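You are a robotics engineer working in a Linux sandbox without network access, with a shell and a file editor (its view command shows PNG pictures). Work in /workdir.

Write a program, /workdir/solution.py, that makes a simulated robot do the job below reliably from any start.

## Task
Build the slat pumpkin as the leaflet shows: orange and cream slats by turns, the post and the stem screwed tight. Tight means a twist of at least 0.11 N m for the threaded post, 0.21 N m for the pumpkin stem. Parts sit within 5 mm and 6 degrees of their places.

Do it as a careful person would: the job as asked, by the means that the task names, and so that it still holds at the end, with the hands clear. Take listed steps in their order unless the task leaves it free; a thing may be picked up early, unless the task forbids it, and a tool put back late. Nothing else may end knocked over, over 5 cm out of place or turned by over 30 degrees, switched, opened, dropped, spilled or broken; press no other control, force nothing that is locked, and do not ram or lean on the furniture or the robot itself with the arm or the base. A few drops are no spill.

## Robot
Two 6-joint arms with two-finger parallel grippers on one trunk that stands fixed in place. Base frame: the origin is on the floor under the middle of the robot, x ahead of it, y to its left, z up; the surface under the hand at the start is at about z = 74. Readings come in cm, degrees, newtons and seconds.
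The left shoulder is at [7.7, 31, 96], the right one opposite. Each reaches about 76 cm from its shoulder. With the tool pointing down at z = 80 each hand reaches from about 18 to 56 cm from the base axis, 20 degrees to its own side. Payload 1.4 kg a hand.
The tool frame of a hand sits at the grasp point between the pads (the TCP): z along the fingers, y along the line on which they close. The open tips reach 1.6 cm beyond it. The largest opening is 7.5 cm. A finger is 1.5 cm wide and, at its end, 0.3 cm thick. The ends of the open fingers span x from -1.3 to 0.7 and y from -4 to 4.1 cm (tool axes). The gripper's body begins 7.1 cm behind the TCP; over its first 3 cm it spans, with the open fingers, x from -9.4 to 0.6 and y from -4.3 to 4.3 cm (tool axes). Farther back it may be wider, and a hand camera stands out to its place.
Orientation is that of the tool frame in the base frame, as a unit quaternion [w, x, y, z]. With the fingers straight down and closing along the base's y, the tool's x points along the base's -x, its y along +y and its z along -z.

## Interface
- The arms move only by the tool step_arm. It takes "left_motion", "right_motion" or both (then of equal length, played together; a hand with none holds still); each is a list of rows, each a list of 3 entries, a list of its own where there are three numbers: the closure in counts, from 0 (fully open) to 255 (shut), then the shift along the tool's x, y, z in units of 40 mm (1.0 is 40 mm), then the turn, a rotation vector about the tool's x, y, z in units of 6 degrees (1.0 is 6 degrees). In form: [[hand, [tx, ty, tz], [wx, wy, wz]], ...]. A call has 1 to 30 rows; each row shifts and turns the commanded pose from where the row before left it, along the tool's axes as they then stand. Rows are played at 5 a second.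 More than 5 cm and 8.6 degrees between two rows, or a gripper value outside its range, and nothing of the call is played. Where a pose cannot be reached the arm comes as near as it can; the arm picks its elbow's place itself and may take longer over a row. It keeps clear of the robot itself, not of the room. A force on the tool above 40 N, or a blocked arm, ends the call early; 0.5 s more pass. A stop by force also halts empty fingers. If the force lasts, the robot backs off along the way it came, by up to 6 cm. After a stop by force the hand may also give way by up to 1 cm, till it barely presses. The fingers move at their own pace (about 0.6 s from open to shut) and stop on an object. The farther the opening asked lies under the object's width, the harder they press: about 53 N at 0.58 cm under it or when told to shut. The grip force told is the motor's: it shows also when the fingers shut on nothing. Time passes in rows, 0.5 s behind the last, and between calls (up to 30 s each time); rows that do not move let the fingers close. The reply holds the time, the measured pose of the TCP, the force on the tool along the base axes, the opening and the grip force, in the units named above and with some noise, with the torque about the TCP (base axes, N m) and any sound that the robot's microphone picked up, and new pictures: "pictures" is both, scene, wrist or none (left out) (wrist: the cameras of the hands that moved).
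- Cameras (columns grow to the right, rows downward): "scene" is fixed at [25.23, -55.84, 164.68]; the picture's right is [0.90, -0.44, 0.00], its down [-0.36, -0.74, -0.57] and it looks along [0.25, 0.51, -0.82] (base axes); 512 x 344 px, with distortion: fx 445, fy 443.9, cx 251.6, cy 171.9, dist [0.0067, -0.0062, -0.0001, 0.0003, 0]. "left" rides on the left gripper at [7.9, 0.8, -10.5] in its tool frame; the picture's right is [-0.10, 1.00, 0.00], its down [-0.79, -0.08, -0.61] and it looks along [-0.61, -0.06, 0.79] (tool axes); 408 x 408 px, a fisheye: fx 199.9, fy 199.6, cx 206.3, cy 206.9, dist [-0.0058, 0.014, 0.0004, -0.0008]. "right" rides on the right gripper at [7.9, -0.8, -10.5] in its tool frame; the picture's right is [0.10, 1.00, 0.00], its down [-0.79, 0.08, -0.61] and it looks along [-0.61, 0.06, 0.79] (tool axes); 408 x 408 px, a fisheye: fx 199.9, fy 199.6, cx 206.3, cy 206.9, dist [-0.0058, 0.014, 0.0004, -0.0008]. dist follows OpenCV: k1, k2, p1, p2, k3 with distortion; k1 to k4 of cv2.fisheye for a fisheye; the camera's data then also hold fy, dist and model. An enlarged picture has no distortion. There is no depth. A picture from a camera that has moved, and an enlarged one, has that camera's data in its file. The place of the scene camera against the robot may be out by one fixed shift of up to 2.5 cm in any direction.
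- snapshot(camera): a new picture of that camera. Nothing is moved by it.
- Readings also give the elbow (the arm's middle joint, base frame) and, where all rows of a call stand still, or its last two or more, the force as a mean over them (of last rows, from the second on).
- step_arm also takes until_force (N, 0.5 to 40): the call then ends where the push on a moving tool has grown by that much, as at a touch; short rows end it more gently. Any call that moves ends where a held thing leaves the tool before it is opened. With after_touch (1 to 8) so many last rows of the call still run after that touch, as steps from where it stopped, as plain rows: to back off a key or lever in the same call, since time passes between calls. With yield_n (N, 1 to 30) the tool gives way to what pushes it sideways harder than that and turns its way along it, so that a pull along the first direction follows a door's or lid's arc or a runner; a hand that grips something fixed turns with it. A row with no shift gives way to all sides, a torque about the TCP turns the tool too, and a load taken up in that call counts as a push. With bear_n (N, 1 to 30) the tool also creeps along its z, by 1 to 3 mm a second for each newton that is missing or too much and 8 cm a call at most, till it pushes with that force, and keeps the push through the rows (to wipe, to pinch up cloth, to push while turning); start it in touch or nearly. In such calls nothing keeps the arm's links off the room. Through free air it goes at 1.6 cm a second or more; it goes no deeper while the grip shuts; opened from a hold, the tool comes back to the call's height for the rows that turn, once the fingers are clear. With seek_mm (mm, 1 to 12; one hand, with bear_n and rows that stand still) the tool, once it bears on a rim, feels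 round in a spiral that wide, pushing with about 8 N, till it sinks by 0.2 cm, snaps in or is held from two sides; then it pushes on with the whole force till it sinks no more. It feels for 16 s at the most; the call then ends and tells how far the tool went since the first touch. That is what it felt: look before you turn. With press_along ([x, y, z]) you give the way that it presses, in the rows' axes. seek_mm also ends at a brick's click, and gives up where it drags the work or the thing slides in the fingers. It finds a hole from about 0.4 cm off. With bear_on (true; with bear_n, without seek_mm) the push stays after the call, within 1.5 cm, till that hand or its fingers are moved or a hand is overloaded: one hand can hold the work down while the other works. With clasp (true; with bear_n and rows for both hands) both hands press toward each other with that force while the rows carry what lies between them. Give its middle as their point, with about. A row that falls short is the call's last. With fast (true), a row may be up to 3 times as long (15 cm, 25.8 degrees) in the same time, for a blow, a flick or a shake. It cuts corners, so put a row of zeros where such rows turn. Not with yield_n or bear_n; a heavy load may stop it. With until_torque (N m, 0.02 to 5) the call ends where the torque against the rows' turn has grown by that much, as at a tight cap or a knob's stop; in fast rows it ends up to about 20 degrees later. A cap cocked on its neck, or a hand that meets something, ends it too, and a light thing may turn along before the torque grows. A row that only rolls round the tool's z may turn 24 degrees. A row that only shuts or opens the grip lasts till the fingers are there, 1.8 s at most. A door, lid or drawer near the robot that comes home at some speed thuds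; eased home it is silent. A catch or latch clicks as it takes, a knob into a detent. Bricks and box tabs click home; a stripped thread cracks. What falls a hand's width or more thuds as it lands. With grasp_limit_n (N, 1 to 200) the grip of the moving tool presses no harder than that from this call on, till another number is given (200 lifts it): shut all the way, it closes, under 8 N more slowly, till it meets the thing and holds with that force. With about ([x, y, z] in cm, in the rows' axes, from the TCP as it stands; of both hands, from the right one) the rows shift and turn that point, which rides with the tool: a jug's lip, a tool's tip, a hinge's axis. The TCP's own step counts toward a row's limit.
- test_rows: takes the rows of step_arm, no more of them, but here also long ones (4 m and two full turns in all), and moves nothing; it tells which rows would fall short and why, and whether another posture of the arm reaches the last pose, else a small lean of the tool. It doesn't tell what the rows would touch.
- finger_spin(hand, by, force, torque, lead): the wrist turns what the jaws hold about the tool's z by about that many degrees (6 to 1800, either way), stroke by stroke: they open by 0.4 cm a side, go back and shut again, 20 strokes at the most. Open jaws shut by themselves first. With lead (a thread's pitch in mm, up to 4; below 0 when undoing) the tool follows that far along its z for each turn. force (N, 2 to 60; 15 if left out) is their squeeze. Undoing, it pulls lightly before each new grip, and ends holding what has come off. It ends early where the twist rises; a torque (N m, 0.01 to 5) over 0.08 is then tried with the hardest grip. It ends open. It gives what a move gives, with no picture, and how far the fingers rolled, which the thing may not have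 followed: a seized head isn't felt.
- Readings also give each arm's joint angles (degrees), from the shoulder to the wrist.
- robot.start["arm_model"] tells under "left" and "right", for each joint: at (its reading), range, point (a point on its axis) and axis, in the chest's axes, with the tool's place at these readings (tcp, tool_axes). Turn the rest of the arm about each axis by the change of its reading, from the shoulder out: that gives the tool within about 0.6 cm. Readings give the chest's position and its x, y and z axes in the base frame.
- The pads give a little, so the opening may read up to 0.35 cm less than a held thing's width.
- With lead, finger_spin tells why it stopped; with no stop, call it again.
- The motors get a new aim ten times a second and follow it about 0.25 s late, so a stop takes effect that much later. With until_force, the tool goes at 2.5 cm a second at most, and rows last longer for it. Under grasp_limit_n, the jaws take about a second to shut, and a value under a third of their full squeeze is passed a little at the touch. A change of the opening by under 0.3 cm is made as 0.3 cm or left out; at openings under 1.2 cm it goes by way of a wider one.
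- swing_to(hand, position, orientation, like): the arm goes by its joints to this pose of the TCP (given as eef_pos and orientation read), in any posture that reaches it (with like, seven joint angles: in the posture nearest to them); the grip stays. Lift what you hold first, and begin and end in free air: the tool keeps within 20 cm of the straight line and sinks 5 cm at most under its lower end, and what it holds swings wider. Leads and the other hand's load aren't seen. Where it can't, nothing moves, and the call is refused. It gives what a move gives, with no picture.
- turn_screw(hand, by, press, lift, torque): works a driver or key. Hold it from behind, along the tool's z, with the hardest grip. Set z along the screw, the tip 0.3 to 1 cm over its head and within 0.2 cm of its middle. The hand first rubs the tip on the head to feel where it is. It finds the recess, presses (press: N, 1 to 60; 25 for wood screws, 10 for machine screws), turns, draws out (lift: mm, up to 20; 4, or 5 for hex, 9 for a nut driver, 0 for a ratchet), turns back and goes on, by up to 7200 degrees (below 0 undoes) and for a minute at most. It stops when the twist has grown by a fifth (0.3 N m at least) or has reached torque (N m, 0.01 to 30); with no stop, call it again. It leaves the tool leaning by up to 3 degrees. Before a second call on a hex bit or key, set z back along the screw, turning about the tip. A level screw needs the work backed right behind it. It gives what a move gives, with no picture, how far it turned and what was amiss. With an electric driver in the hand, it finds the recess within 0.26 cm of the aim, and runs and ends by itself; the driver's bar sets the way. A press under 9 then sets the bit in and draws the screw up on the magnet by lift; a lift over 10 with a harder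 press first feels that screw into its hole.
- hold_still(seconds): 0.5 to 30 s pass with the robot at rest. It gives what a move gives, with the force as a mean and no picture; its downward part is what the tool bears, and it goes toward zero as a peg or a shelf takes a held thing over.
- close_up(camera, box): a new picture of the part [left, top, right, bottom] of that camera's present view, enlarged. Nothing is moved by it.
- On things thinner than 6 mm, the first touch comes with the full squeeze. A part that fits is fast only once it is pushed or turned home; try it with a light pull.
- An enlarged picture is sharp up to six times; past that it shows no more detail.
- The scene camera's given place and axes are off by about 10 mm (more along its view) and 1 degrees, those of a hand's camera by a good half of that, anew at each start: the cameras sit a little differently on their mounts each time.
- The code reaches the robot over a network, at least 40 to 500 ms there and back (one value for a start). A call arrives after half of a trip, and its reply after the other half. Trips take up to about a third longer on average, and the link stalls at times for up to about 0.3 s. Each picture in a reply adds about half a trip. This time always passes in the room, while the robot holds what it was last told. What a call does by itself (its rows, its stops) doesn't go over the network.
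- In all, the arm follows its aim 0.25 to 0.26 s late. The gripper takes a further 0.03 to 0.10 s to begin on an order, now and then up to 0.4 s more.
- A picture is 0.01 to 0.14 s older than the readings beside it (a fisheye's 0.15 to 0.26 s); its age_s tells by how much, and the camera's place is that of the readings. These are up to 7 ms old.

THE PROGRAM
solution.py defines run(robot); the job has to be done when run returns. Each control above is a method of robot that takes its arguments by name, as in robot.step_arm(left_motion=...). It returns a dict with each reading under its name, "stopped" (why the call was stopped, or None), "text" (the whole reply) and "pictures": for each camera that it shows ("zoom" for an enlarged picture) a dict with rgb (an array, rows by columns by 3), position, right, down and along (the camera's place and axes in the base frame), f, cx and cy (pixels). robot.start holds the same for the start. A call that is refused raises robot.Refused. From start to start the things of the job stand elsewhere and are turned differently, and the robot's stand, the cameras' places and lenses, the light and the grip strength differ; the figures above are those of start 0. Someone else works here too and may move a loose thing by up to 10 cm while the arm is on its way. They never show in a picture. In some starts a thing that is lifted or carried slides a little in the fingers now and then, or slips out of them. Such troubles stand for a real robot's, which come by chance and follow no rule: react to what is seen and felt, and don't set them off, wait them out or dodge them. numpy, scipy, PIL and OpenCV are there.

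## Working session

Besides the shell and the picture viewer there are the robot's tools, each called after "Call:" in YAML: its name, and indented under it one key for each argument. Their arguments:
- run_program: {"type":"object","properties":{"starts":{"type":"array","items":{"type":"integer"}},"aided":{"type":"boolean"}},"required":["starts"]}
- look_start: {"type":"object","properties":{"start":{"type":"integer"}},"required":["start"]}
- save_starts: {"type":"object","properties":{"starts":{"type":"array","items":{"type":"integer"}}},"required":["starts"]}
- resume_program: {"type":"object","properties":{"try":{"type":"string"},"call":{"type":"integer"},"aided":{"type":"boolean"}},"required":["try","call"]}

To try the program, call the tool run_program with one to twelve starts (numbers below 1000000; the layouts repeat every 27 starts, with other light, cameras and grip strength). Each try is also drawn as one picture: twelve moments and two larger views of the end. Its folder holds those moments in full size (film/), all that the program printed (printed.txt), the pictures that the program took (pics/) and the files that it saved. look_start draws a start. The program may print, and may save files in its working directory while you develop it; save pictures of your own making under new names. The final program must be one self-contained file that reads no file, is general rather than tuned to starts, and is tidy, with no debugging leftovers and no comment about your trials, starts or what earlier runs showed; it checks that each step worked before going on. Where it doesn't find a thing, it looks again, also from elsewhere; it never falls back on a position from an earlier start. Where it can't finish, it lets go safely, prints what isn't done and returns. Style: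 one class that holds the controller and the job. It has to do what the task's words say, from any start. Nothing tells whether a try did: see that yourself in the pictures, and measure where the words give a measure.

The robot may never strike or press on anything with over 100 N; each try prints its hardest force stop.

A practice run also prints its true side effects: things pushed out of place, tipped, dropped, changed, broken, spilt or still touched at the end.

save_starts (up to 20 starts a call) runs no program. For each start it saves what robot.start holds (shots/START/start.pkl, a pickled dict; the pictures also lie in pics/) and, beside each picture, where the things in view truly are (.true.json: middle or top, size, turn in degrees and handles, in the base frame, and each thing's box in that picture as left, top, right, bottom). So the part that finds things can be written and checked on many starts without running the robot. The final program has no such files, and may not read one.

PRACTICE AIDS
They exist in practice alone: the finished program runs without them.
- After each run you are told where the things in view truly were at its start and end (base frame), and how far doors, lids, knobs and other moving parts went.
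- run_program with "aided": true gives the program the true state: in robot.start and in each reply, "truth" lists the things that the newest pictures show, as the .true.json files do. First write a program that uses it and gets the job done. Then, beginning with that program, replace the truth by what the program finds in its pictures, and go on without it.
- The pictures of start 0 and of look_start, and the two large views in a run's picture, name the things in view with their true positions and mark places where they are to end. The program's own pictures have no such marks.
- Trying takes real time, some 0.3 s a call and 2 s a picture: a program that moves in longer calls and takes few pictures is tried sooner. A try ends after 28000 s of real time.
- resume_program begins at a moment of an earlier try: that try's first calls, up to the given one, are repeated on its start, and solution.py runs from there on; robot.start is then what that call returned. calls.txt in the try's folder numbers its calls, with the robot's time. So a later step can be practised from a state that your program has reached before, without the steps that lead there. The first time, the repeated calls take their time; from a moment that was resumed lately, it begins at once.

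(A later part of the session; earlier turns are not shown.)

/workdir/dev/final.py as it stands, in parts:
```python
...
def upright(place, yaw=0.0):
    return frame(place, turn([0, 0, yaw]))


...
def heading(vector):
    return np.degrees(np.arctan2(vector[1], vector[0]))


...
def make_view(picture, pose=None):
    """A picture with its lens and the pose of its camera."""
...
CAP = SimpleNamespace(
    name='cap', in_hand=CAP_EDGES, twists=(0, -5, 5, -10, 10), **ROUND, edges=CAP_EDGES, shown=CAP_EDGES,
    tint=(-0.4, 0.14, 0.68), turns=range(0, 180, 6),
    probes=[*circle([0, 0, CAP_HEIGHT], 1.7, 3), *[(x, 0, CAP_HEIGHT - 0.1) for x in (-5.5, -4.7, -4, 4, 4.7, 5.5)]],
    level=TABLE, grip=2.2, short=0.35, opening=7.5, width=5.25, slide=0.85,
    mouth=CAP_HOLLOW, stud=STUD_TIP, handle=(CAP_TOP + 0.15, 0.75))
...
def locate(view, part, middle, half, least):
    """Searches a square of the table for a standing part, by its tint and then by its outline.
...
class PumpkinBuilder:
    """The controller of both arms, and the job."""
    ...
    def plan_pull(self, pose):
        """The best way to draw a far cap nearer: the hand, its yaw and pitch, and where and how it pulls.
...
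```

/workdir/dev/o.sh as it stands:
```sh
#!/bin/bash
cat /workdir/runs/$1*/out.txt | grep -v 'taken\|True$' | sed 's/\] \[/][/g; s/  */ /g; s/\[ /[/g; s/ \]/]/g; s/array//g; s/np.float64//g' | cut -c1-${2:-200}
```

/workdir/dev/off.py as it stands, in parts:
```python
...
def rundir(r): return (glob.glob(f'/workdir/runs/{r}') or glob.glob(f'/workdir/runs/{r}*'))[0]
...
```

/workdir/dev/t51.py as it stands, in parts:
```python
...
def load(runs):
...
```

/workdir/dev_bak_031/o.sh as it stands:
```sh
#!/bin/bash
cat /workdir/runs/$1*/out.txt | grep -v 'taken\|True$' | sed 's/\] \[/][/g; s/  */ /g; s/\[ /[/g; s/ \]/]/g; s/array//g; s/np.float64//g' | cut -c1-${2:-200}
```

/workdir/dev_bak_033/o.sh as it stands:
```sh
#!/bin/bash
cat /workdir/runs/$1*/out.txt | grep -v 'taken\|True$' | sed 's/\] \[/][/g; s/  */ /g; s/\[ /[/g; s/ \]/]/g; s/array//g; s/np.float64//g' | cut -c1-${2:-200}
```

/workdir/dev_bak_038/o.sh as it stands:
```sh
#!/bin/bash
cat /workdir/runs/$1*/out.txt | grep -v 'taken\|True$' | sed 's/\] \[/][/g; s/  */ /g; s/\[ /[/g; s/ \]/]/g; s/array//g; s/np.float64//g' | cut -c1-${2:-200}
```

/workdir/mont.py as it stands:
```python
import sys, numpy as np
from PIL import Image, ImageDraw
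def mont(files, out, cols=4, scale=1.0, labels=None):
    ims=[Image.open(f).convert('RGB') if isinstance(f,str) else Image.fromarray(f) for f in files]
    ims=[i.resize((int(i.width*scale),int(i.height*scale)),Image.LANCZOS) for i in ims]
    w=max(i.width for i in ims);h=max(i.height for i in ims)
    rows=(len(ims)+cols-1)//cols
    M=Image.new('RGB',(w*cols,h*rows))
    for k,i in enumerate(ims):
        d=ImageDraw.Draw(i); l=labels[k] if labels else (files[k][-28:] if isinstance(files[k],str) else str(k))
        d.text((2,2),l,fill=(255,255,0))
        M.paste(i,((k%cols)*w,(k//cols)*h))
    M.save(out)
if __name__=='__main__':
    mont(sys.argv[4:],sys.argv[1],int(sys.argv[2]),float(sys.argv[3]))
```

Call:
run_program:
  starts: [5402,5404,5406,5408,5410,5412,5414,5417,5420,5422,5423,5425]

```text
start 5402: the program ran to its end; ended at 1526 s after 842 calls; force stops 0; side effects: none; picture: runs/051_start5402/film.png
truly, at the start (base frame, cm): slotted disc middle [50.6, 9.3, 75.8], turned -134.0 degrees; orange pumpkin slat middle [50.5, 38.7, 81.7], turned 0.0 degrees; cream pumpkin slat middle [50.5, 34.6, 81.7], turned 0.0 degrees; orange pumpkin slat middle [50.5, -16.4, 81.7], turned 0.0 degrees; cream pumpkin slat middle [50.5, 26.4, 81.7], turned 0.0 degrees; orange pumpkin slat middle [50.5, 30.5, 81.7], turned 0.0 degrees; cream pumpkin slat middle [50.5, -12.3, 81.7], turned 0.0 degrees; orange pumpkin slat middle [50.5, 22.3, 81.7], turned 0.0 degrees; cream pumpkin slat middle [50.5, -28.7, 81.7], turned 0.0 degrees; orange pumpkin slat middle [50.5, -24.6, 81.7], turned 0.0 degrees; cream pumpkin slat middle [50.5, -20.5, 81.7], turned 0.0 degrees; leaf cap middle [64.0, -19.6, 75.1], turned 155.0 degrees; threaded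 post middle [62.5, 25.0, 82.2], turned -90.0 degrees; pumpkin stem middle [65.7, 10.0, 76.4], turned -102.0 degrees; cone pick middle [22.5, -61.5, 78.1], turned -90.0 degrees; rose pick middle [30.8, -61.4, 77.0], turned -90.0 degrees
truly, at the end (base frame, cm): slotted disc middle [28.8, 1.2, 75.8], turned -117.0 degrees; orange pumpkin slat middle [32.5, -2.5, 82.1], turned -45.0 degrees; cream pumpkin slat middle [24.2, -1.2, 82.1], turned -152.0 degrees; orange pumpkin slat middle [33.5, 3.6, 82.1], turned 27.0 degrees; cream pumpkin slat middle [25.1, 4.9, 82.1], turned 136.0 degrees; orange pumpkin slat middle [26.5, -3.5, 82.1], turned -116.0 degrees; cream pumpkin slat middle [29.7, -4.0, 82.1], turned -81.0 degrees; orange pumpkin slat middle [23.7, 2.0, 82.1], turned 172.0 degrees; cream pumpkin slat middle [31.2, 5.8, 82.1], turned 63.0 degrees; orange pumpkin slat middle [28.0, 6.3, 82.1], turned 99.0 degrees; cream pumpkin slat middle [34.0, 0.4, 82.1], turned -9.0 degrees; leaf cap middle [28.8, 1.1, 89.5], turned 135.0 degrees; threaded post middle [28.8, 1.2, 84.1], turned -67.0 degrees; pumpkin stem middle [28.8, 1.2, 93.0], turned 179.0 degrees; cone pick middle [22.5, -61.5, 78.1], turned -90.0 degrees; rose pick middle [30.8, -61.4, 77.0], turned -90.0 degrees
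The pumpkin is built.

start 5404: the program ran to its end; ended at 1579 s after 847 calls; force stops 0; side effects: none; picture: runs/051_start5404/film.png
truly, at the start (base frame, cm): slotted disc middle [44.0, -2.5, 75.8], turned 158.0 degrees; orange pumpkin slat middle [50.5, 33.7, 81.7], turned 0.0 degrees; cream pumpkin slat middle [50.5, 29.6, 81.7], turned 0.0 degrees; orange pumpkin slat middle [50.5, -21.4, 81.7], turned 0.0 degrees; cream pumpkin slat middle [50.5, 21.4, 81.7], turned 0.0 degrees; orange pumpkin slat middle [50.5, 25.5, 81.7], turned 0.0 degrees; cream pumpkin slat middle [50.5, -17.3, 81.7], turned 0.0 degrees; orange pumpkin slat middle [50.5, 17.3, 81.7], turned 0.0 degrees; cream pumpkin slat middle [50.5, -33.7, 81.7], turned 0.0 degrees; orange pumpkin slat middle [50.5, -29.6, 81.7], turned 0.0 degrees; cream pumpkin slat middle [50.5, -25.5, 81.7], turned 0.0 degrees; leaf cap middle [64.6, -24.9, 75.1], turned 135.0 degrees; threaded post middle [62.5, 20.0, 82.2], turned -90.0 degrees; pumpkin stem middle [66.7, 9.6, 76.4], turned -9.0 degrees; cone pick middle [22.5, -66.5, 78.1], turned -90.0 degrees; rose pick middle [30.8, -66.4, 77.0], turned -90.0 degrees
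truly, at the end (base frame, cm): slotted disc middle [28.6, 0.9, 75.8], turned -90.0 degrees; orange pumpkin slat middle [31.7, 5.1, 82.1], turned 54.0 degrees; cream pumpkin slat middle [33.5, 2.5, 82.1], turned 18.0 degrees; orange pumpkin slat middle [25.5, 5.2, 82.1], turned 126.0 degrees; cream pumpkin slat middle [31.7, -3.3, 82.1], turned -54.0 degrees; orange pumpkin slat middle [33.5, -0.7, 82.1], turned -18.0 degrees; cream pumpkin slat middle [28.6, 6.1, 82.1], turned 90.0 degrees; orange pumpkin slat middle [28.6, -4.3, 82.1], turned -90.0 degrees; cream pumpkin slat middle [25.5, -3.3, 82.1], turned -126.0 degrees; orange pumpkin slat middle [23.6, -0.7, 82.1], turned -162.0 degrees; cream pumpkin slat middle [23.6, 2.6, 82.1], turned 162.0 degrees; leaf cap middle [28.6, 0.9, 89.5], turned -54.0 degrees; threaded post middle [28.6, 0.9, 84.1], turned 36.0 degrees; pumpkin stem middle [28.6, 0.9, 93.0], turned 86.0 degrees; bow tie joiner middle [45.5, 46.9, 75.6], turned -90.0 degrees; bow tie joiner middle [45.5, 53.3, 75.6], turned -90.0 degrees
The pumpkin is built.

start 5406: the program ran to its end; ended at 1183 s after 684 calls; force stops 0; side effects: none; picture: runs/051_start5406/film.png
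truly, at the start (base frame, cm): slotted disc middle [43.0, 1.2, 75.8], turned -70.0 degrees; orange pumpkin slat middle [50.5, 28.7, 81.7], turned 0.0 degrees; cream pumpkin slat middle [50.5, 24.6, 81.7], turned 0.0 degrees; orange pumpkin slat middle [50.5, -26.4, 81.7], turned 0.0 degrees; cream pumpkin slat middle [50.5, 16.4, 81.7], turned 0.0 degrees; orange pumpkin slat middle [50.5, 20.5, 81.7], turned 0.0 degrees; cream pumpkin slat middle [50.5, -22.3, 81.7], turned 0.0 degrees; orange pumpkin slat middle [50.5, 12.3, 81.7], turned 0.0 degrees; cream pumpkin slat middle [50.5, -38.7, 81.7], turned 0.0 degrees; orange pumpkin slat middle [50.5, -34.6, 81.7], turned 0.0 degrees; cream pumpkin slat middle [50.5, -30.5, 81.7], turned 0.0 degrees; leaf cap middle [72.0, -34.8, 75.1], turned 134.0 degrees; threaded post middle [62.5, 15.0, 82.2], turned -90.0 degrees; pumpkin stem middle [64.7, -4.6, 76.4], turned 166.0 degrees; bow tie joiner middle [45.5, 41.9, 75.6], turned -90.0 degrees; bow tie joiner middle [45.5, 48.3, 75.6], turned -90.0 degrees
truly, at the end (base frame, cm): slotted disc middle [29.4, -0.2, 75.8], turned -39.0 degrees; orange pumpkin slat middle [33.4, -3.5, 82.1], turned -39.0 degrees; cream pumpkin slat middle [30.7, -5.3, 82.1], turned -75.0 degrees; orange pumpkin slat middle [33.8, 2.6, 82.1], turned 33.0 degrees; cream pumpkin slat middle [25.0, -3.1, 82.1], turned -146.0 degrees; orange pumpkin slat middle [27.5, -5.1, 82.1], turned -110.0 degrees; cream pumpkin slat middle [34.6, -0.5, 82.1], turned -2.0 degrees; orange pumpkin slat middle [24.2, 0.1, 82.1], turned 177.0 degrees; cream pumpkin slat middle [25.3, 3.1, 82.1], turned 141.0 degrees; orange pumpkin slat middle [28.1, 4.9, 82.1], turned 105.0 degrees; cream pumpkin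 slat middle [31.3, 4.7, 82.1], turned 69.0 degrees; leaf cap middle [76.3, -38.2, 75.1], turned 132.0 degrees; threaded post middle [29.4, -0.2, 84.1], turned -40.0 degrees; pumpkin stem middle [64.7, -4.6, 76.4], turned 166.0 degrees; bow tie joiner middle [45.5, 41.9, 75.6], turned -90.0 degrees; bow tie joiner middle [45.5, 48.3, 75.6], turned -90.0 degrees
Stopped: the cap was not found. Not done: the leaf cap, the stem.

start 5408: the program ran to its end; ended at 1582 s after 957 calls; force stops 2, the hardest at 40 N; side effects: none; picture: runs/051_start5408/film.png
truly, at the start (base frame, cm): slotted disc middle [42.5, 11.7, 75.8], turned -76.0 degrees; orange pumpkin slat middle [50.5, 38.7, 81.7], turned 0.0 degrees; cream pumpkin slat middle [50.5, 34.6, 81.7], turned 0.0 degrees; orange pumpkin slat middle [50.5, -16.4, 81.7], turned 0.0 degrees; cream pumpkin slat middle [50.5, 26.4, 81.7], turned 0.0 degrees; orange pumpkin slat middle [50.5, 30.5, 81.7], turned 0.0 degrees; cream pumpkin slat middle [50.5, -12.3, 81.7], turned 0.0 degrees; orange pumpkin slat middle [50.5, 22.3, 81.7], turned 0.0 degrees; cream pumpkin slat middle [50.5, -28.7, 81.7], turned 0.0 degrees; orange pumpkin slat middle [50.5, -24.6, 81.7], turned 0.0 degrees; cream pumpkin slat middle [50.5, -20.5, 81.7], turned 0.0 degrees; leaf cap middle [66.8, -24.7, 75.1], turned 96.0 degrees; threaded post middle [62.5, 25.0, 82.2], turned -90.0 degrees; pumpkin stem middle [57.3, -1.2, 76.4], turned -130.0 degrees; bow tie joiner middle [45.5, 51.9, 75.6], turned -90.0 degrees; bow tie joiner middle [45.5, 58.3, 75.6], turned -90.0 degrees
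truly, at the end (base frame, cm): slotted disc middle [27.7, -0.7, 75.8], turned -114.0 degrees; orange pumpkin slat middle [25.6, -5.5, 82.1], turned -114.0 degrees; cream pumpkin slat middle [23.2, -3.3, 82.1], turned -150.0 degrees; orange pumpkin slat middle [31.6, -4.2, 82.1], turned -42.0 degrees; cream pumpkin slat middle [23.8, 2.8, 82.1], turned 138.0 degrees; orange pumpkin slat middle [22.5, -0.2, 82.1], turned 174.0 degrees; cream pumpkin slat middle [28.8, -5.8, 82.1], turned -77.0 degrees; orange pumpkin slat middle [26.6, 4.4, 82.1], turned 102.0 degrees; cream pumpkin slat middle [29.8, 4.0, 82.1], turned 66.0 degrees; orange pumpkin slat middle [32.2, 1.9, 82.1], turned 30.0 degrees; cream pumpkin slat middle [32.9, -1.2, 82.1], turned -5.0 degrees; leaf cap middle [27.7, -0.8, 89.5], turned 138.0 degrees; threaded post middle [27.7, -0.7, 84.1], turned -120.0 degrees; pumpkin stem middle [27.7, -0.7, 93.0], turned -149.0 degrees; cone pick middle [22.5, -61.5, 78.1], turned -90.0 degrees; rose pick middle [30.8, -61.4, 77.0], turned -90.0 degrees
The pumpkin is built.

start 5410: the program ran to its end; ended at 1665 s after 877 calls; force stops 0; side effects: none; picture: runs/051_start5410/film.png
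truly, at the start (base frame, cm): slotted disc middle [43.2, 3.3, 75.8], turned 175.0 degrees; orange pumpkin slat middle [50.5, 33.7, 81.7], turned 0.0 degrees; cream pumpkin slat middle [50.5, 29.6, 81.7], turned 0.0 degrees; orange pumpkin slat middle [50.5, -21.4, 81.7], turned 0.0 degrees; cream pumpkin slat middle [50.5, 21.4, 81.7], turned 0.0 degrees; orange pumpkin slat middle [50.5, 25.5, 81.7], turned 0.0 degrees; cream pumpkin slat middle [50.5, -17.3, 81.7], turned 0.0 degrees; orange pumpkin slat middle [50.5, 17.3, 81.7], turned 0.0 degrees; cream pumpkin slat middle [50.5, -33.7, 81.7], turned 0.0 degrees; orange pumpkin slat middle [50.5, -29.6, 81.7], turned 0.0 degrees; cream pumpkin slat middle [50.5, -25.5, 81.7], turned 0.0 degrees; leaf cap middle [64.4, -15.5, 75.1], turned -34.0 degrees; threaded post middle [62.5, 20.0, 82.2], turned -90.0 degrees; pumpkin stem middle [56.8, 12.2, 76.4], turned 107.0 degrees; cone pick middle [22.5, -66.5, 78.1], turned -90.0 degrees; rose pick middle [30.8, -66.4, 77.0], turned -90.0 degrees
truly, at the end (base frame, cm): slotted disc middle [28.7, 1.1, 75.8], turned -37.0 degrees; orange pumpkin slat middle [27.0, -3.8, 82.1], turned -108.0 degrees; cream pumpkin slat middle [24.4, -1.9, 82.1], turned -144.0 degrees; orange pumpkin slat middle [32.9, -2.0, 82.1], turned -36.0 degrees; cream pumpkin slat middle [24.5, 4.2, 82.1], turned 144.0 degrees; orange pumpkin slat middle [23.4, 1.1, 82.1], turned 180.0 degrees; cream pumpkin slat middle [30.3, -3.9, 82.1], turned -72.0 degrees; orange pumpkin slat middle [27.1, 6.1, 82.1], turned 108.0 degrees; cream pumpkin slat middle [30.3, 6.1, 82.1], turned 71.0 degrees; orange pumpkin slat middle [32.9, 4.1, 82.1], turned 36.0 degrees; cream pumpkin slat middle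 [33.9, 1.1, 82.1], turned 0.0 degrees; leaf cap middle [28.7, 1.1, 89.5], turned -35.0 degrees; threaded post middle [28.7, 1.1, 84.1], turned 71.0 degrees; pumpkin stem middle [28.7, 1.1, 93.0], turned 33.0 degrees; bow tie joiner middle [45.5, 46.9, 75.6], turned -90.0 degrees; bow tie joiner middle [45.5, 53.3, 75.6], turned -90.0 degrees
The pumpkin is built.

start 5412: the program ran to its end; ended at 1628 s after 894 calls; force stops 0; side effects: none; picture: runs/051_start5412/film.png
truly, at the start (base frame, cm): slotted disc middle [46.5, 8.1, 75.8], turned -18.0 degrees; orange pumpkin slat middle [50.5, 38.7, 81.7], turned 0.0 degrees; cream pumpkin slat middle [50.5, 34.6, 81.7], turned 0.0 degrees; orange pumpkin slat middle [50.5, -16.4, 81.7], turned 0.0 degrees; cream pumpkin slat middle [50.5, 26.4, 81.7], turned 0.0 degrees; orange pumpkin slat middle [50.5, 30.5, 81.7], turned 0.0 degrees; cream pumpkin slat middle [50.5, -12.3, 81.7], turned 0.0 degrees; orange pumpkin slat middle [50.5, 22.3, 81.7], turned 0.0 degrees; cream pumpkin slat middle [50.5, -28.7, 81.7], turned 0.0 degrees; orange pumpkin slat middle [50.5, -24.6, 81.7], turned 0.0 degrees; cream pumpkin slat middle [50.5, -20.5, 81.7], turned 0.0 degrees; leaf cap middle [63.2, -3.1, 75.1], turned 117.0 degrees; threaded post middle [62.5, 25.0, 82.2], turned -90.0 degrees; pumpkin stem middle [63.3, 14.4, 76.4], turned 31.0 degrees; cone pick middle [22.5, -61.5, 78.1], turned -90.0 degrees; bow tie joiner middle [45.5, 51.9, 75.6], turned -90.0 degrees
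truly, at the end (base frame, cm): slotted disc middle [28.9, 1.1, 75.8], turned -80.0 degrees; orange pumpkin slat middle [26.7, -3.5, 82.1], turned -115.0 degrees; cream pumpkin slat middle [24.3, -1.3, 82.1], turned -152.0 degrees; orange pumpkin slat middle [32.7, -2.5, 82.1], turned -44.0 degrees; cream pumpkin slat middle [25.2, 4.7, 82.1], turned 136.0 degrees; orange pumpkin slat middle [23.8, 1.9, 82.1], turned 172.0 degrees; cream pumpkin slat middle [29.9, -4.0, 82.1], turned -79.0 degrees; orange pumpkin slat middle [28.0, 6.3, 82.1], turned 100.0 degrees; cream pumpkin slat middle [31.2, 5.8, 82.1], turned 65.0 degrees; orange pumpkin slat middle [33.5, 3.6, 82.1], turned 28.0 degrees; cream pumpkin slat middle [34.1, 0.5, 82.1], turned -7.0 degrees; leaf cap middle [29.0, 1.1, 89.5], turned 28.0 degrees; threaded post middle [28.9, 1.1, 84.1], turned -145.0 degrees; pumpkin stem middle [28.9, 1.1, 93.0], turned -52.0 degrees; cone pick middle [22.5, -61.5, 78.1], turned -90.0 degrees; rose pick middle [30.8, -61.4, 77.0], turned -90.0 degrees
The pumpkin is built.

start 5414: the program ran to its end; ended at 1393 s after 829 calls; force stops 0; side effects: none; picture: runs/051_start5414/film.png
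truly, at the start (base frame, cm): slotted disc middle [47.8, 2.8, 75.8], turned 150.0 degrees; orange pumpkin slat middle [50.5, 33.7, 81.7], turned 0.0 degrees; cream pumpkin slat middle [50.5, 29.6, 81.7], turned 0.0 degrees; orange pumpkin slat middle [50.5, -21.4, 81.7], turned 0.0 degrees; cream pumpkin slat middle [50.5, 21.4, 81.7], turned 0.0 degrees; orange pumpkin slat middle [50.5, 25.5, 81.7], turned 0.0 degrees; cream pumpkin slat middle [50.5, -17.3, 81.7], turned 0.0 degrees; orange pumpkin slat middle [50.5, 17.3, 81.7], turned 0.0 degrees; cream pumpkin slat middle [50.5, -33.7, 81.7], turned 0.0 degrees; orange pumpkin slat middle [50.5, -29.6, 81.7], turned 0.0 degrees; cream pumpkin slat middle [50.5, -25.5, 81.7], turned 0.0 degrees; leaf cap middle [64.9, -25.2, 75.1], turned -125.0 degrees; threaded post middle [62.5, 20.0, 82.2], turned -90.0 degrees; pumpkin stem middle [61.4, 3.0, 76.4], turned 11.0 degrees; cone pick middle [22.5, -66.5, 78.1], turned -90.0 degrees; bow tie joiner middle [45.5, 46.9, 75.6], turned -90.0 degrees
truly, at the end (base frame, cm): slotted disc middle [28.9, 0.9, 75.8], turned 96.0 degrees; orange pumpkin slat middle [26.3, -3.7, 82.1], turned -120.0 degrees; cream pumpkin slat middle [24.1, -1.2, 82.1], turned -156.0 degrees; orange pumpkin slat middle [32.4, -3.0, 82.1], turned -47.0 degrees; cream pumpkin slat middle [25.4, 4.7, 82.1], turned 133.0 degrees; orange pumpkin slat middle [23.8, 2.0, 82.1], turned 168.0 degrees; cream pumpkin slat middle [29.4, -4.3, 82.1], turned -83.0 degrees; orange pumpkin slat middle [28.3, 6.1, 82.1], turned 96.0 degrees; cream pumpkin slat middle [31.5, 5.4, 82.1], turned 60.0 degrees; orange pumpkin slat middle [33.6, 3.0, 82.1], turned 24.0 degrees; cream pumpkin slat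 middle [34.0, -0.2, 82.1], turned -11.0 degrees; leaf cap middle [28.9, 0.9, 89.5], turned 166.0 degrees; threaded post middle [28.9, 0.9, 84.1], turned -132.0 degrees; pumpkin stem middle [28.9, 0.9, 93.0], turned -62.0 degrees; bow tie joiner middle [45.5, 46.9, 75.6], turned -90.0 degrees; bow tie joiner middle [45.5, 53.3, 75.6], turned -90.0 degrees
The pumpkin is built.

start 5417: the program ran to its end; ended at 1502 s after 895 calls; force stops 0; side effects: none; picture: runs/051_start5417/film.png
truly, at the start (base frame, cm): slotted disc middle [55.1, 4.9, 75.8], turned 91.0 degrees; orange pumpkin slat middle [50.5, 38.7, 81.7], turned 0.0 degrees; cream pumpkin slat middle [50.5, 34.6, 81.7], turned 0.0 degrees; orange pumpkin slat middle [50.5, -16.4, 81.7], turned 0.0 degrees; cream pumpkin slat middle [50.5, 26.4, 81.7], turned 0.0 degrees; orange pumpkin slat middle [50.5, 30.5, 81.7], turned 0.0 degrees; cream pumpkin slat middle [50.5, -12.3, 81.7], turned 0.0 degrees; orange pumpkin slat middle [50.5, 22.3, 81.7], turned 0.0 degrees; cream pumpkin slat middle [50.5, -28.7, 81.7], turned 0.0 degrees; orange pumpkin slat middle [50.5, -24.6, 81.7], turned 0.0 degrees; cream pumpkin slat middle [50.5, -20.5, 81.7], turned 0.0 degrees; leaf cap middle [63.3, -22.3, 75.1], turned 100.0 degrees; threaded post middle [62.5, 25.0, 82.2], turned -90.0 degrees; pumpkin stem middle [55.9, 17.9, 76.4], turned 76.0 degrees; cone pick middle [22.5, -61.5, 78.1], turned -90.0 degrees; rose pick middle [30.8, -61.4, 77.0], turned -90.0 degrees
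truly, at the end (base frame, cm): slotted disc middle [29.1, 1.6, 75.8], turned -155.0 degrees; orange pumpkin slat middle [26.7, -3.0, 82.1], turned -118.0 degrees; cream pumpkin slat middle [24.5, -0.7, 82.1], turned -154.0 degrees; orange pumpkin slat middle [32.8, -2.2, 82.1], turned -46.0 degrees; cream pumpkin slat middle [25.5, 5.4, 82.1], turned 134.0 degrees; orange pumpkin slat middle [24.0, 2.5, 82.1], turned 170.0 degrees; cream pumpkin slat middle [29.8, -3.6, 82.1], turned -82.0 degrees; orange pumpkin slat middle [28.5, 6.8, 82.1], turned 98.0 degrees; cream pumpkin slat middle [31.6, 6.2, 82.1], turned 61.0 degrees; orange pumpkin slat middle [33.9, 3.8, 82.1], turned 26.0 degrees; cream pumpkin slat middle [34.3, 0.6, 82.1], turned -11.0 degrees; leaf cap middle [29.1, 1.5, 89.5], turned 132.0 degrees; threaded post middle [29.1, 1.6, 84.1], turned 32.0 degrees; pumpkin stem middle [29.1, 1.6, 93.0], turned -15.0 degrees; cone pick middle [22.5, -61.5, 78.1], turned -90.0 degrees; rose pick middle [30.8, -61.4, 77.0], turned -90.0 degrees
The pumpkin is built.

start 5420: the program ran to its end; ended at 1940 s after 996 calls; force stops 0; side effects: none; picture: runs/051_start5420/film.png
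truly, at the start (base frame, cm): slotted disc middle [49.7, 3.0, 75.8], turned -65.0 degrees; orange pumpkin slat middle [50.5, 38.7, 81.7], turned 0.0 degrees; cream pumpkin slat middle [50.5, 34.6, 81.7], turned 0.0 degrees; orange pumpkin slat middle [50.5, -16.4, 81.7], turned 0.0 degrees; cream pumpkin slat middle [50.5, 26.4, 81.7], turned 0.0 degrees; orange pumpkin slat middle [50.5, 30.5, 81.7], turned 0.0 degrees; cream pumpkin slat middle [50.5, -12.3, 81.7], turned 0.0 degrees; orange pumpkin slat middle [50.5, 22.3, 81.7], turned 0.0 degrees; cream pumpkin slat middle [50.5, -28.7, 81.7], turned 0.0 degrees; orange pumpkin slat middle [50.5, -24.6, 81.7], turned 0.0 degrees; cream pumpkin slat middle [50.5, -20.5, 81.7], turned 0.0 degrees; leaf cap middle [69.0, -24.7, 75.1], turned 14.0 degrees; threaded post middle [62.5, 25.0, 82.2], turned -90.0 degrees; pumpkin stem middle [66.1, 18.8, 76.4], turned -159.0 degrees; cone pick middle [22.5, -61.5, 78.1], turned -90.0 degrees; rose pick middle [30.8, -61.4, 77.0], turned -90.0 degrees
truly, at the end (base frame, cm): slotted disc middle [28.4, 0.5, 75.8], turned 157.0 degrees; orange pumpkin slat middle [25.6, 5.0, 82.1], turned 122.0 degrees; cream pumpkin slat middle [33.4, 1.7, 82.1], turned 13.0 degrees; orange pumpkin slat middle [23.3, -0.7, 82.1], turned -166.0 degrees; cream pumpkin slat middle [31.1, -3.9, 82.1], turned -58.0 degrees; orange pumpkin slat middle [31.8, 4.5, 82.1], turned 49.0 degrees; cream pumpkin slat middle [28.8, 5.7, 82.1], turned 85.0 degrees; orange pumpkin slat middle [33.2, -1.5, 82.1], turned -22.0 degrees; cream pumpkin slat middle [25.0, -3.5, 82.1], turned -131.0 degrees; orange pumpkin slat middle [27.9, -4.7, 82.1], turned -95.0 degrees; cream pumpkin slat middle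 [23.5, 2.5, 82.1], turned 157.0 degrees; leaf cap middle [28.4, 0.5, 89.5], turned 122.0 degrees; threaded post middle [28.4, 0.5, 84.1], turned 140.0 degrees; pumpkin stem middle [28.4, 0.5, 93.0], turned -77.0 degrees; cone pick middle [22.5, -61.5, 78.1], turned -90.0 degrees; rose pick middle [30.8, -61.4, 77.0], turned -90.0 degrees
The pumpkin is built.

start 5422: the program ran to its end; ended at 1515 s after 875 calls; force stops 0; side effects: none; picture: runs/051_start5422/film.png
truly, at the start (base frame, cm): slotted disc middle [55.7, -1.5, 75.8], turned -104.0 degrees; orange pumpkin slat middle [50.5, 33.7, 81.7], turned 0.0 degrees; cream pumpkin slat middle [50.5, 29.6, 81.7], turned 0.0 degrees; orange pumpkin slat middle [50.5, -21.4, 81.7], turned 0.0 degrees; cream pumpkin slat middle [50.5, 21.4, 81.7], turned 0.0 degrees; orange pumpkin slat middle [50.5, 25.5, 81.7], turned 0.0 degrees; cream pumpkin slat middle [50.5, -17.3, 81.7], turned 0.0 degrees; orange pumpkin slat middle [50.5, 17.3, 81.7], turned 0.0 degrees; cream pumpkin slat middle [50.5, -33.7, 81.7], turned 0.0 degrees; orange pumpkin slat middle [50.5, -29.6, 81.7], turned 0.0 degrees; cream pumpkin slat middle [50.5, -25.5, 81.7], turned 0.0 degrees; leaf cap middle [64.0, -21.1, 75.1], turned -164.0 degrees; threaded post middle [62.5, 20.0, 82.2], turned -90.0 degrees; pumpkin stem middle [56.8, 12.2, 76.4], turned -54.0 degrees; cone pick middle [22.5, -66.5, 78.1], turned -90.0 degrees; rose pick middle [30.8, -66.4, 77.0], turned -90.0 degrees
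truly, at the end (base frame, cm): slotted disc middle [28.9, 1.5, 75.8], turned 109.0 degrees; orange pumpkin slat middle [33.2, -1.5, 82.1], turned -35.0 degrees; cream pumpkin slat middle [24.7, -1.7, 82.1], turned -143.0 degrees; orange pumpkin slat middle [33.1, 4.6, 82.1], turned 37.0 degrees; cream pumpkin slat middle [24.6, 4.5, 82.1], turned 145.0 degrees; orange pumpkin slat middle [27.4, -3.5, 82.1], turned -107.0 degrees; cream pumpkin slat middle [30.6, -3.5, 82.1], turned -71.0 degrees; orange pumpkin slat middle [23.7, 1.4, 82.1], turned -178.0 degrees; cream pumpkin slat middle [30.4, 6.5, 82.1], turned 73.0 degrees; orange pumpkin slat middle [27.2, 6.4, 82.1], turned 109.0 degrees; cream pumpkin slat middle [34.1, 1.6, 82.1], turned 1.0 degrees; leaf cap middle [28.9, 1.4, 89.5], turned 180.0 degrees; threaded post middle [28.9, 1.5, 84.1], turned 137.0 degrees; pumpkin stem middle [28.9, 1.5, 93.0], turned -127.0 degrees; bow tie joiner middle [45.5, 46.9, 75.6], turned -90.0 degrees; bow tie joiner middle [45.5, 53.3, 75.6], turned -90.0 degrees
The pumpkin is built.

start 5423: the program ran to its end; ended at 1666 s after 867 calls; force stops 0; side effects: none; picture: runs/051_start5423/film.png
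truly, at the start (base frame, cm): slotted disc middle [46.8, 2.6, 75.8], turned 109.0 degrees; orange pumpkin slat middle [50.5, 38.7, 81.7], turned 0.0 degrees; cream pumpkin slat middle [50.5, 34.6, 81.7], turned 0.0 degrees; orange pumpkin slat middle [50.5, -16.4, 81.7], turned 0.0 degrees; cream pumpkin slat middle [50.5, 26.4, 81.7], turned 0.0 degrees; orange pumpkin slat middle [50.5, 30.5, 81.7], turned 0.0 degrees; cream pumpkin slat middle [50.5, -12.3, 81.7], turned 0.0 degrees; orange pumpkin slat middle [50.5, 22.3, 81.7], turned 0.0 degrees; cream pumpkin slat middle [50.5, -28.7, 81.7], turned 0.0 degrees; orange pumpkin slat middle [50.5, -24.6, 81.7], turned 0.0 degrees; cream pumpkin slat middle [50.5, -20.5, 81.7], turned 0.0 degrees; leaf cap middle [62.5, -19.3, 75.1], turned 118.0 degrees; threaded post middle [62.5, 25.0, 82.2], turned -90.0 degrees; pumpkin stem middle [60.5, 11.7, 76.4], turned -98.0 degrees; cone pick middle [22.5, -61.5, 78.1], turned -90.0 degrees; rose pick middle [30.8, -61.4, 77.0], turned -90.0 degrees
truly, at the end (base frame, cm): slotted disc middle [29.0, 1.3, 75.8], turned 63.0 degrees; orange pumpkin slat middle [26.6, -3.4, 82.1], turned -117.0 degrees; cream pumpkin slat middle [24.3, -1.1, 82.1], turned -153.0 degrees; orange pumpkin slat middle [32.7, -2.5, 82.1], turned -45.0 degrees; cream pumpkin slat middle [25.3, 5.0, 82.1], turned 135.0 degrees; orange pumpkin slat middle [23.9, 2.1, 82.1], turned 171.0 degrees; cream pumpkin slat middle [29.8, -3.9, 82.1], turned -81.0 degrees; orange pumpkin slat middle [28.2, 6.4, 82.1], turned 99.0 degrees; cream pumpkin slat middle [31.4, 5.9, 82.1], turned 62.0 degrees; orange pumpkin slat middle [33.6, 3.6, 82.1], turned 27.0 degrees; cream pumpkin slat middle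 [34.1, 0.4, 82.1], turned -9.0 degrees; leaf cap middle [29.0, 1.2, 89.5], turned 135.0 degrees; threaded post middle [29.0, 1.3, 84.1], turned -127.0 degrees; pumpkin stem middle [29.0, 1.3, 93.0], turned 180.0 degrees; cone pick middle [22.5, -61.5, 78.1], turned -90.0 degrees; rose pick middle [30.8, -61.4, 77.0], turned -90.0 degrees
The pumpkin is built.

start 5425: the program ran to its end; ended at 1551 s after 867 calls; force stops 0; side effects: none; picture: runs/051_start5425/film.png
truly, at the start (base frame, cm): slotted disc middle [59.1, -10.3, 75.8], turned 95.0 degrees; orange pumpkin slat middle [50.5, 28.7, 81.7], turned 0.0 degrees; cream pumpkin slat middle [50.5, 24.6, 81.7], turned 0.0 degrees; orange pumpkin slat middle [50.5, -26.4, 81.7], turned 0.0 degrees; cream pumpkin slat middle [50.5, 16.4, 81.7], turned 0.0 degrees; orange pumpkin slat middle [50.5, 20.5, 81.7], turned 0.0 degrees; cream pumpkin slat middle [50.5, -22.3, 81.7], turned 0.0 degrees; orange pumpkin slat middle [50.5, 12.3, 81.7], turned 0.0 degrees; cream pumpkin slat middle [50.5, -38.7, 81.7], turned 0.0 degrees; orange pumpkin slat middle [50.5, -34.6, 81.7], turned 0.0 degrees; cream pumpkin slat middle [50.5, -30.5, 81.7], turned 0.0 degrees; leaf cap middle [63.4, -26.9, 75.1], turned 152.0 degrees; threaded post middle [62.5, 15.0, 82.2], turned -90.0 degrees; pumpkin stem middle [65.0, 1.9, 76.4], turned -104.0 degrees; bow tie joiner middle [45.5, 41.9, 75.6], turned -90.0 degrees; bow tie joiner middle [45.5, 48.3, 75.6], turned -90.0 degrees
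truly, at the end (base frame, cm): slotted disc middle [28.6, 1.2, 75.8], turned 135.0 degrees; orange pumpkin slat middle [32.3, -2.5, 82.1], turned -45.0 degrees; cream pumpkin slat middle [24.0, -1.3, 82.1], turned -152.0 degrees; orange pumpkin slat middle [33.2, 3.6, 82.1], turned 28.0 degrees; cream pumpkin slat middle [24.9, 4.8, 82.1], turned 136.0 degrees; orange pumpkin slat middle [26.3, -3.5, 82.1], turned -116.0 degrees; cream pumpkin slat middle [29.5, -4.0, 82.1], turned -80.0 degrees; orange pumpkin slat middle [23.5, 1.9, 82.1], turned 172.0 degrees; cream pumpkin slat middle [30.9, 5.8, 82.1], turned 63.0 degrees; orange pumpkin slat middle [27.7, 6.3, 82.1], turned 100.0 degrees; cream pumpkin slat middle [33.8, 0.4, 82.1], turned -9.0 degrees; leaf cap middle [28.7, 1.2, 89.5], turned 135.0 degrees; threaded post middle [28.6, 1.2, 84.1], turned -32.0 degrees; pumpkin stem middle [28.6, 1.2, 93.0], turned -179.0 degrees; bow tie joiner middle [45.5, 41.9, 75.6], turned -90.0 degrees; bow tie joiner middle [45.5, 48.3, 75.6], turned -90.0 degrees
The pumpkin is built.
```

```bash
cd /workdir/runs; ls 051_start5406 | head; ls 051_start5406/pics | tail -40 | tr '\n' ' '; echo; tail -62 051_start5406/calls.txt | cut -c1-150 | grep -v step_arm | head -30; echo; grep -n -i "stop" 051_start5408/calls.txt | cut -c1-260
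```

```text
calls.txt
film
film.png
pics
printed.txt
solution.py
688_zoom.json 688_zoom.png 691_zoom.json 691_zoom.png 694_zoom.json 694_zoom.png 697_zoom.json 697_zoom.png 700_zoom.json 700_zoom.png 701_zoom.json 701_zoom.png 704_zoom.json 704_zoom.png 706_zoom.json 706_zoom.png 708_zoom.json 708_zoom.png 711_zoom.json 711_zoom.png 714_zoom.json 714_zoom.png 717_zoom.json 717_zoom.png 720_zoom.json 720_zoom.png 721_zoom.json 721_zoom.png 723_zoom.json 723_zoom.png 725_zoom.json 725_zoom.png 727_zoom.json 727_zoom.png 730_zoom.json 730_zoom.png 733_zoom.json 733_zoom.png 737_zoom.json 737_zoom.png 
625 1077.5 s close_up
626 1078.8 s close_up
628 1081.8 s close_up
630 1085.0 s close_up
632 1088.0 s close_up
635 1093.2 s close_up
638 1098.7 s close_up
641 1103.8 s close_up
644 1110.2 s close_up
645 1111.6 s close_up
647 1114.2 s close_up
649 1117.4 s close_up
651 1120.8 s close_up
654 1126.6 s close_up
657 1132.5 s close_up
660 1138.4 s close_up
663 1145.1 s close_up
664 1146.6 s close_up
666 1149.2 s close_up
668 1152.1 s close_up
670 1155.1 s close_up
673 1161.4 s close_up
676 1167.5 s close_up
679 1174.2 s close_up
```

View /workdir/runs/051_start5406/film.png

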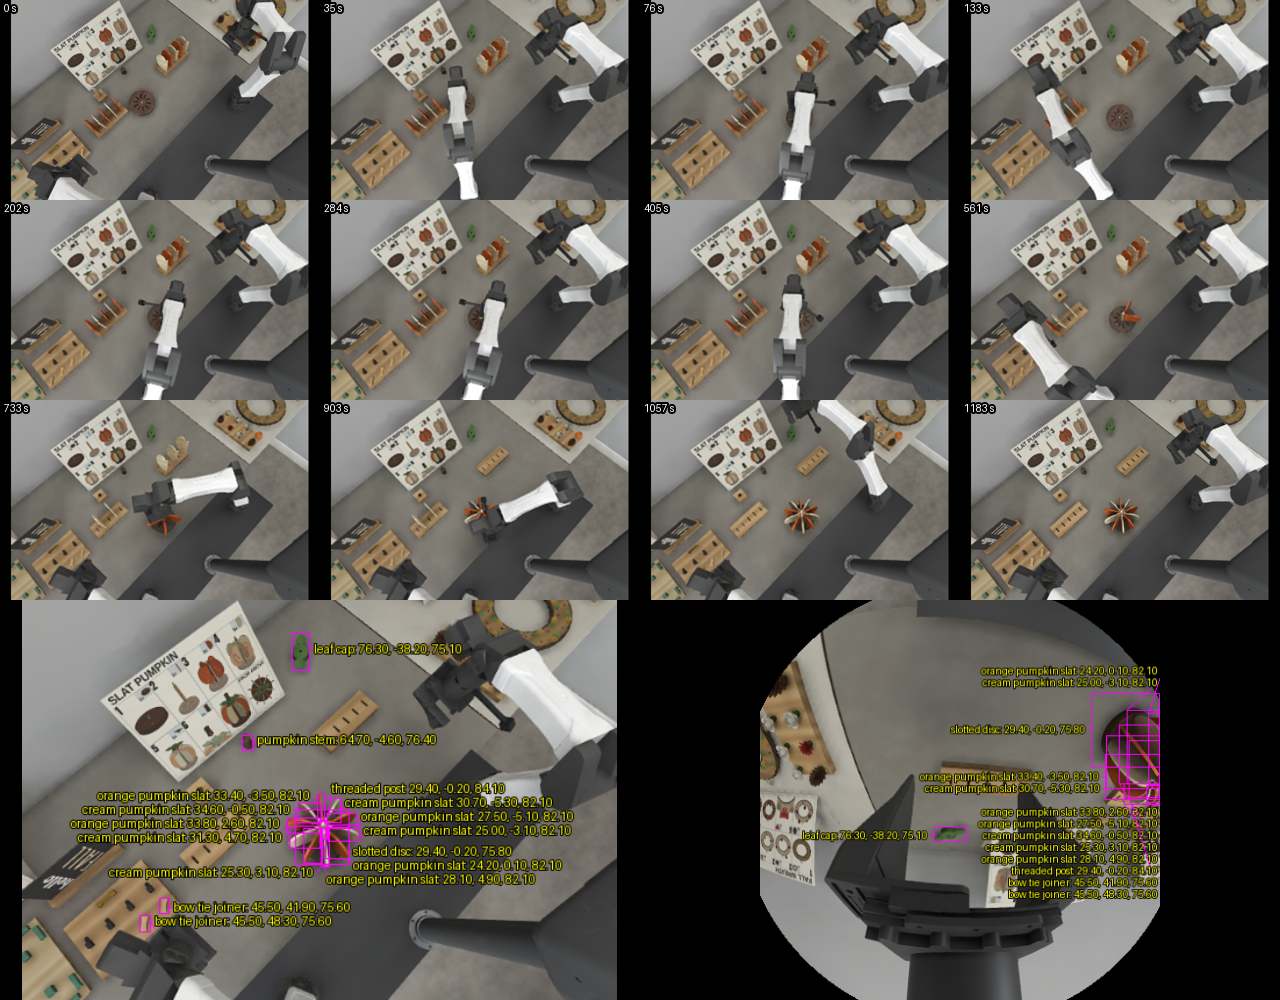

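```bash
cd /workdir/runs; sed -n '600,626p' 051_start5406/calls.txt | cut -c1-150 | tr '\n' ';'; echo; cd 051_start5406/pics; python3 - <<'E'
import json,glob,sys
sys.path.insert(0,'/workdir')
import numpy as np
from PIL import Image
from mont import mont
fs=sorted(f for f in glob.glob('*_zoom.png'))
fs=[f for f in fs if 650<=int(f[:3])<=688]
for f in fs:
    j=json.load(open(f[:-4]+'.json')); print(f[:3],np.round(j['position'],0),end='; ')
mont([np.array(Image.open(f).convert('RGB')) for f in fs],'/workdir/m1.png',5,0.6,[f[:3] for f in fs])
E
cd ../..; head -c 600 051_start5408/calls.txt; cat 051_start5408/printed.txt
```

```text
600 1031.0 s step_arm;601 1032.3 s step_arm;602 1033.4 s step_arm;603 1034.5 s step_arm;604 1036.0 s step_arm;605 1037.3 s step_arm;606 1039.0 s step_arm;607 1039.2 s close_up;608 1043.5 s step_arm;609 1043.7 s close_up;610 1044.6 s close_up;611 1047.7 s step_arm;612 1050.2 s step_arm;613 1050.4 s close_up;614 1051.8 s close_up;615 1056.8 s step_arm;616 1059.3 s step_arm;617 1059.4 s close_up;618 1063.0 s step_arm;619 1065.7 s step_arm;620 1067.0 s step_arm;621 1070.7 s step_arm;622 1072.8 s step_arm;623 1075.3 s step_arm;624 1077.3 s step_arm;625 1077.5 s close_up;626 1078.8 s close_up;
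662 [ 30.   4. 109.]; 664 [ 35.  20. 109.]; 665 [ 35.  20. 109.]; 668 [ 33. -27. 109.]; 669 [ 33. -27. 109.]; 673 [ 52. -32.  86.]; 681 [ 43. -34. 109.]; 682 [ 43. -34. 109.]; 684 [ 33. -27. 109.]; 686 [ 36. -17. 109.]; 688 [ 27. -34. 109.]; 1 1.0 s step_arm
2 3.4 s step_arm
3 5.4 s step_arm
4 5.5 s close_up
5 7.2 s step_arm
6 10.0 s step_arm
7 11.0 s step_arm
8 13.4 s step_arm
9 15.5 s step_arm
10 15.6 s close_up
11 17.3 s step_arm
12 20.4 s step_arm
13 20.4 s close_up
14 23.8 s step_arm
15 27.0 s step_arm
16 27.1 s close_up
17 30.0 s step_arm
18 30.1 s close_up
19 31.4 s step_arm
20 33.2 s step_arm
21 33.3 s close_up
22 35.6 s step_arm
23 37.2 s step_arm
24 38.8 s step_arm
25 40.0 s step_arm
26 41.0 s step_arm
27 42.0 s step_arm
28 47.1 s step_arm
29 48.1 s step_arm
30 49.1 s step_arm
31 50.5 s step_arm
32 52.5 s step_arm
33 55.The pumpkin is built.
```

View /workdir/m1.png

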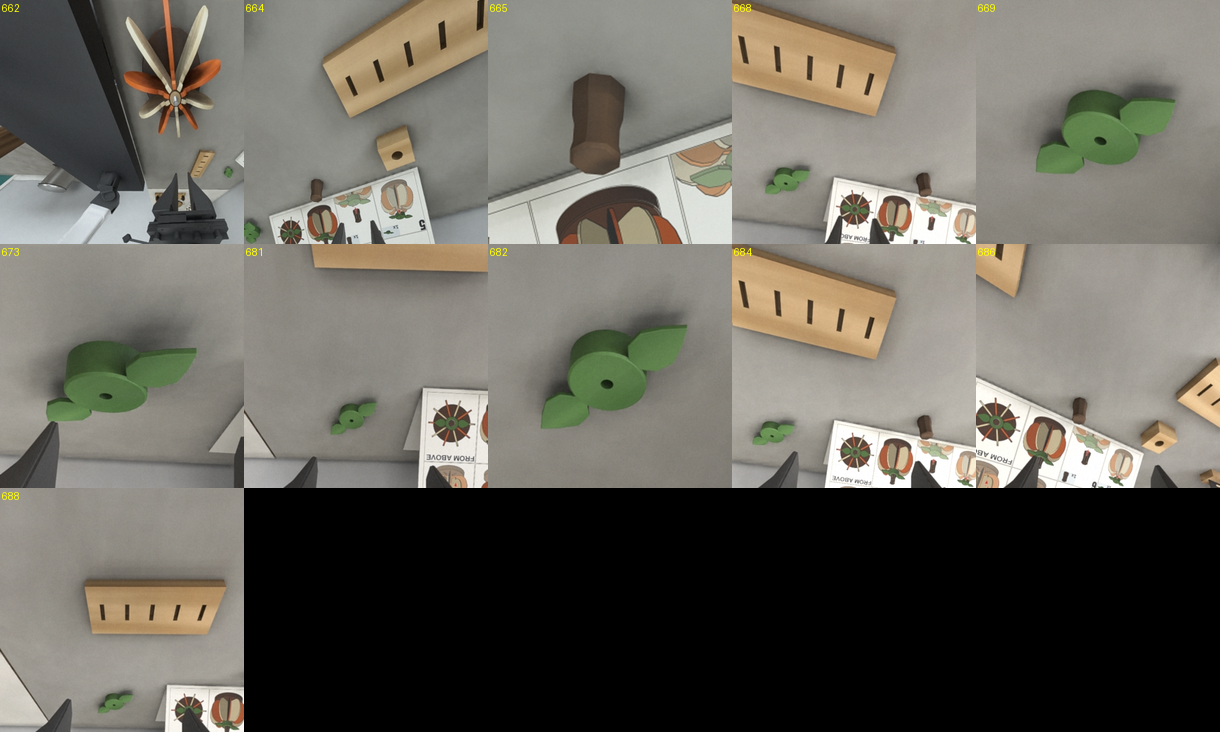

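```bash
cd /workdir/dev; cat > t99.py <<'E'
from off import *
import json
def view(r,n):
    f=f'{rundir(r)}/pics/{n:03d}_zoom'; j=json.load(open(f+'.json')); j['rgb']=np.array(Image.open(f+'.png').convert('RGB')); return make_view(j)
if __name__=='__main__':
    import sol; sol.TABLE_END=90
    for n in (669,673,681,682):
        v=view('051_start5406',n); p=locate(v,CAP,[74,-36,75],7,0.3); print(n,None if p is None else (p[:3,3],round(heading(p[:3,0]))))
    st=pickle.load(open('/workdir/runs/047_start454701/states.pkl','rb'))
    b=PumpkinBuilder.__new__(PumpkinBuilder); b.__dict__.update(pickle.loads(st[max(k for k in st if k<=660)])); b.stem_place=None
    for x,y in ((72,-34.8),(73,-35.5),(74,-36.5),(75,-37.3),(76.3,-38.2),(77.5,-38),(79,-38)):
        try: pl=b.plan_pull(upright([x,y,73.6],132)); print(x,y,pl[0].name,*[np.round(np.asarray(a,float),1) for a in pl[1:]])
        except RuntimeError as e: print(x,y,e)
E
python3 t99.py; grep -n TABLE_END [a-f]_*.py | cut -c1-140; python3 - <<'E'
from PIL import Image
import glob
print(sorted(glob.glob('/workdir/runs/051_start5406/film/*')))
E
grep -h "leaf cap" -c /workdir/runs/051_start5406/printed.txt
```

```text
669 None
673 None
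681 (array([ 79.03, -38.17,  74.15]), 130)
682 None
72 -34.8 right -4.2 42.0 [-1.2  5.2  0. ] 18.9 0.0
73 -35.5 right -4.7 44.0 [-1.2  5.2  0. ] 18.6 0.0
74 -36.5 right -5.5 46.0 [-1.2  5.2  0. ] 18.3 0.0
75 -37.3 right -6.0 50.0 [-1.2  5.2  0. ] 18.0 0.0
76.3 -38.2 right -6.7 52.0 [-1.2  5.2  0. ] 17.7 0.0
77.5 -38 right -6.4 56.0 [-1.2  5.2  0. ] 17.8 0.0
79 -38 the cap is out of reach
a_head.py:26:TABLE, TABLE_END = 74.0, 75.0                               # its height, and the x at which the leaflet stands
a_head.py:549:    alike = likeness(places[:, None] + part.probes[:3]) * (places[:, 0] < TABLE_END)
c_disc.py:19:            if score < 0.15 or pose[0, 3] > TABLE_END - DISC_RADIUS:
['/workdir/runs/051_start5406/film/00_0s.png', '/workdir/runs/051_start5406/film/01_35s.png', '/workdir/runs/051_start5406/film/02_76s.png', '/workdir/runs/051_start5406/film/03_133s.png', '/workdir/runs/051_start5406/film/04_202s.png', '/workdir/runs/051_start5406/film/05_284s.png', '/workdir/runs/051_start5406/film/06_405s.png', '/workdir/runs/051_start5406/film/07_561s.png', '/workdir/runs/051_start5406/film/08_733s.png', '/workdir/runs/051_start5406/film/09_903s.png', '/workdir/runs/051_start5406/film/10_1057s.png', '/workdir/runs/051_start5406/film/11_1183s.png']
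1
```

```bash
cd /workdir/runs; grep -c hold_still 051_*/calls.txt | tr '\n' ' '; grep -n hold_still 051_start5408/calls.txt; cd ../dev; for r in 047_start54024 047_start94447 046_start117; do ./o.sh $r 90 | grep 'part cap' | head -5; done; python3 - <<'E'
import re,glob
L=[l.split() for l in open('/workdir/runs/051_start5408/calls.txt')]
cu=[int(l[0]) for l in L if l[3]=='close_up']; fs=sorted(int(f.split('/')[-1].split('_')[0]) for f in glob.glob('/workdir/runs/051_start5408/pics/*_zoom.png'))
print(len(cu),len(fs))
for l in L:
    if l[3]=='hold_still':
        n=int(l[0]); print(n,[(c,f) for c,f in zip(cu,fs) if n-45<c<n+25])
E
```

```text
051_start5402/calls.txt:0 051_start5404/calls.txt:0 051_start5406/calls.txt:0 051_start5408/calls.txt:2 051_start5410/calls.txt:0 051_start5412/calls.txt:0 051_start5414/calls.txt:0 051_start5417/calls.txt:0 051_start5420/calls.txt:0 051_start5422/calls.txt:0 051_start5423/calls.txt:0 051_start5425/calls.txt:1 754:754 1211.1 s hold_still
756:756 1215.0 s hold_still
[657 1061] part cap (([60.39, -12.92, 73.64]), ([0.05, 0.41, 94.21]))
[660 1070] part cap None
[662 1073] part cap None
[666 1079] part cap (([63.73, -7.32, 73.64]), ([0.03, 0.47, 90.91]))
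[669 1088] part cap (([63.7 , -6.94, 73.88]), ([0.08, 0.23, 90.7]))
[640 1027] part cap (([63.86, -14.54, 73.51]), ([0.27, 0.34, 171.14]))
[643 1035] part cap None
[645 1038] part cap None
[649 1042] part cap (([56.94, -10.22, 73.73]), ([0.17, 0.31, 170.49]))
[652 1049] part cap (([56.98, -10.11, 73.88]), ([-0.06, 0.22, 170.49]))
[647 1183] part cap (([57.15, -5.3 , 73.66]), ([0.01, 0.39, 92.12]))
[650 1193] part cap (([56.76, -4.92, 73.53]), ([-0.16, 0.22, 92.03]))
[662 1212] part cap (([61.26, -13.36, 73.73]), ([0.03, 0.41, 82.92]))
[665 1222] part cap (([60.9 , -13.06, 73.45]), ([-0.12, 0.49, 82.79]))
155 155
754 [(710, 769), (714, 773), (725, 785), (729, 789), (730, 790), (733, 793), (734, 794), (737, 797), (744, 804), (745, 805), (747, 807), (748, 808), (751, 812), (760, 821), (764, 825), (766, 827), (769, 830), (772, 833), (775, 836)]
756 [(714, 773), (725, 785), (729, 789), (730, 790), (733, 793), (734, 794), (737, 797), (744, 804), (745, 805), (747, 807), (748, 808), (751, 812), (760, 821), (764, 825), (766, 827), (769, 830), (772, 833), (775, 836)]
```

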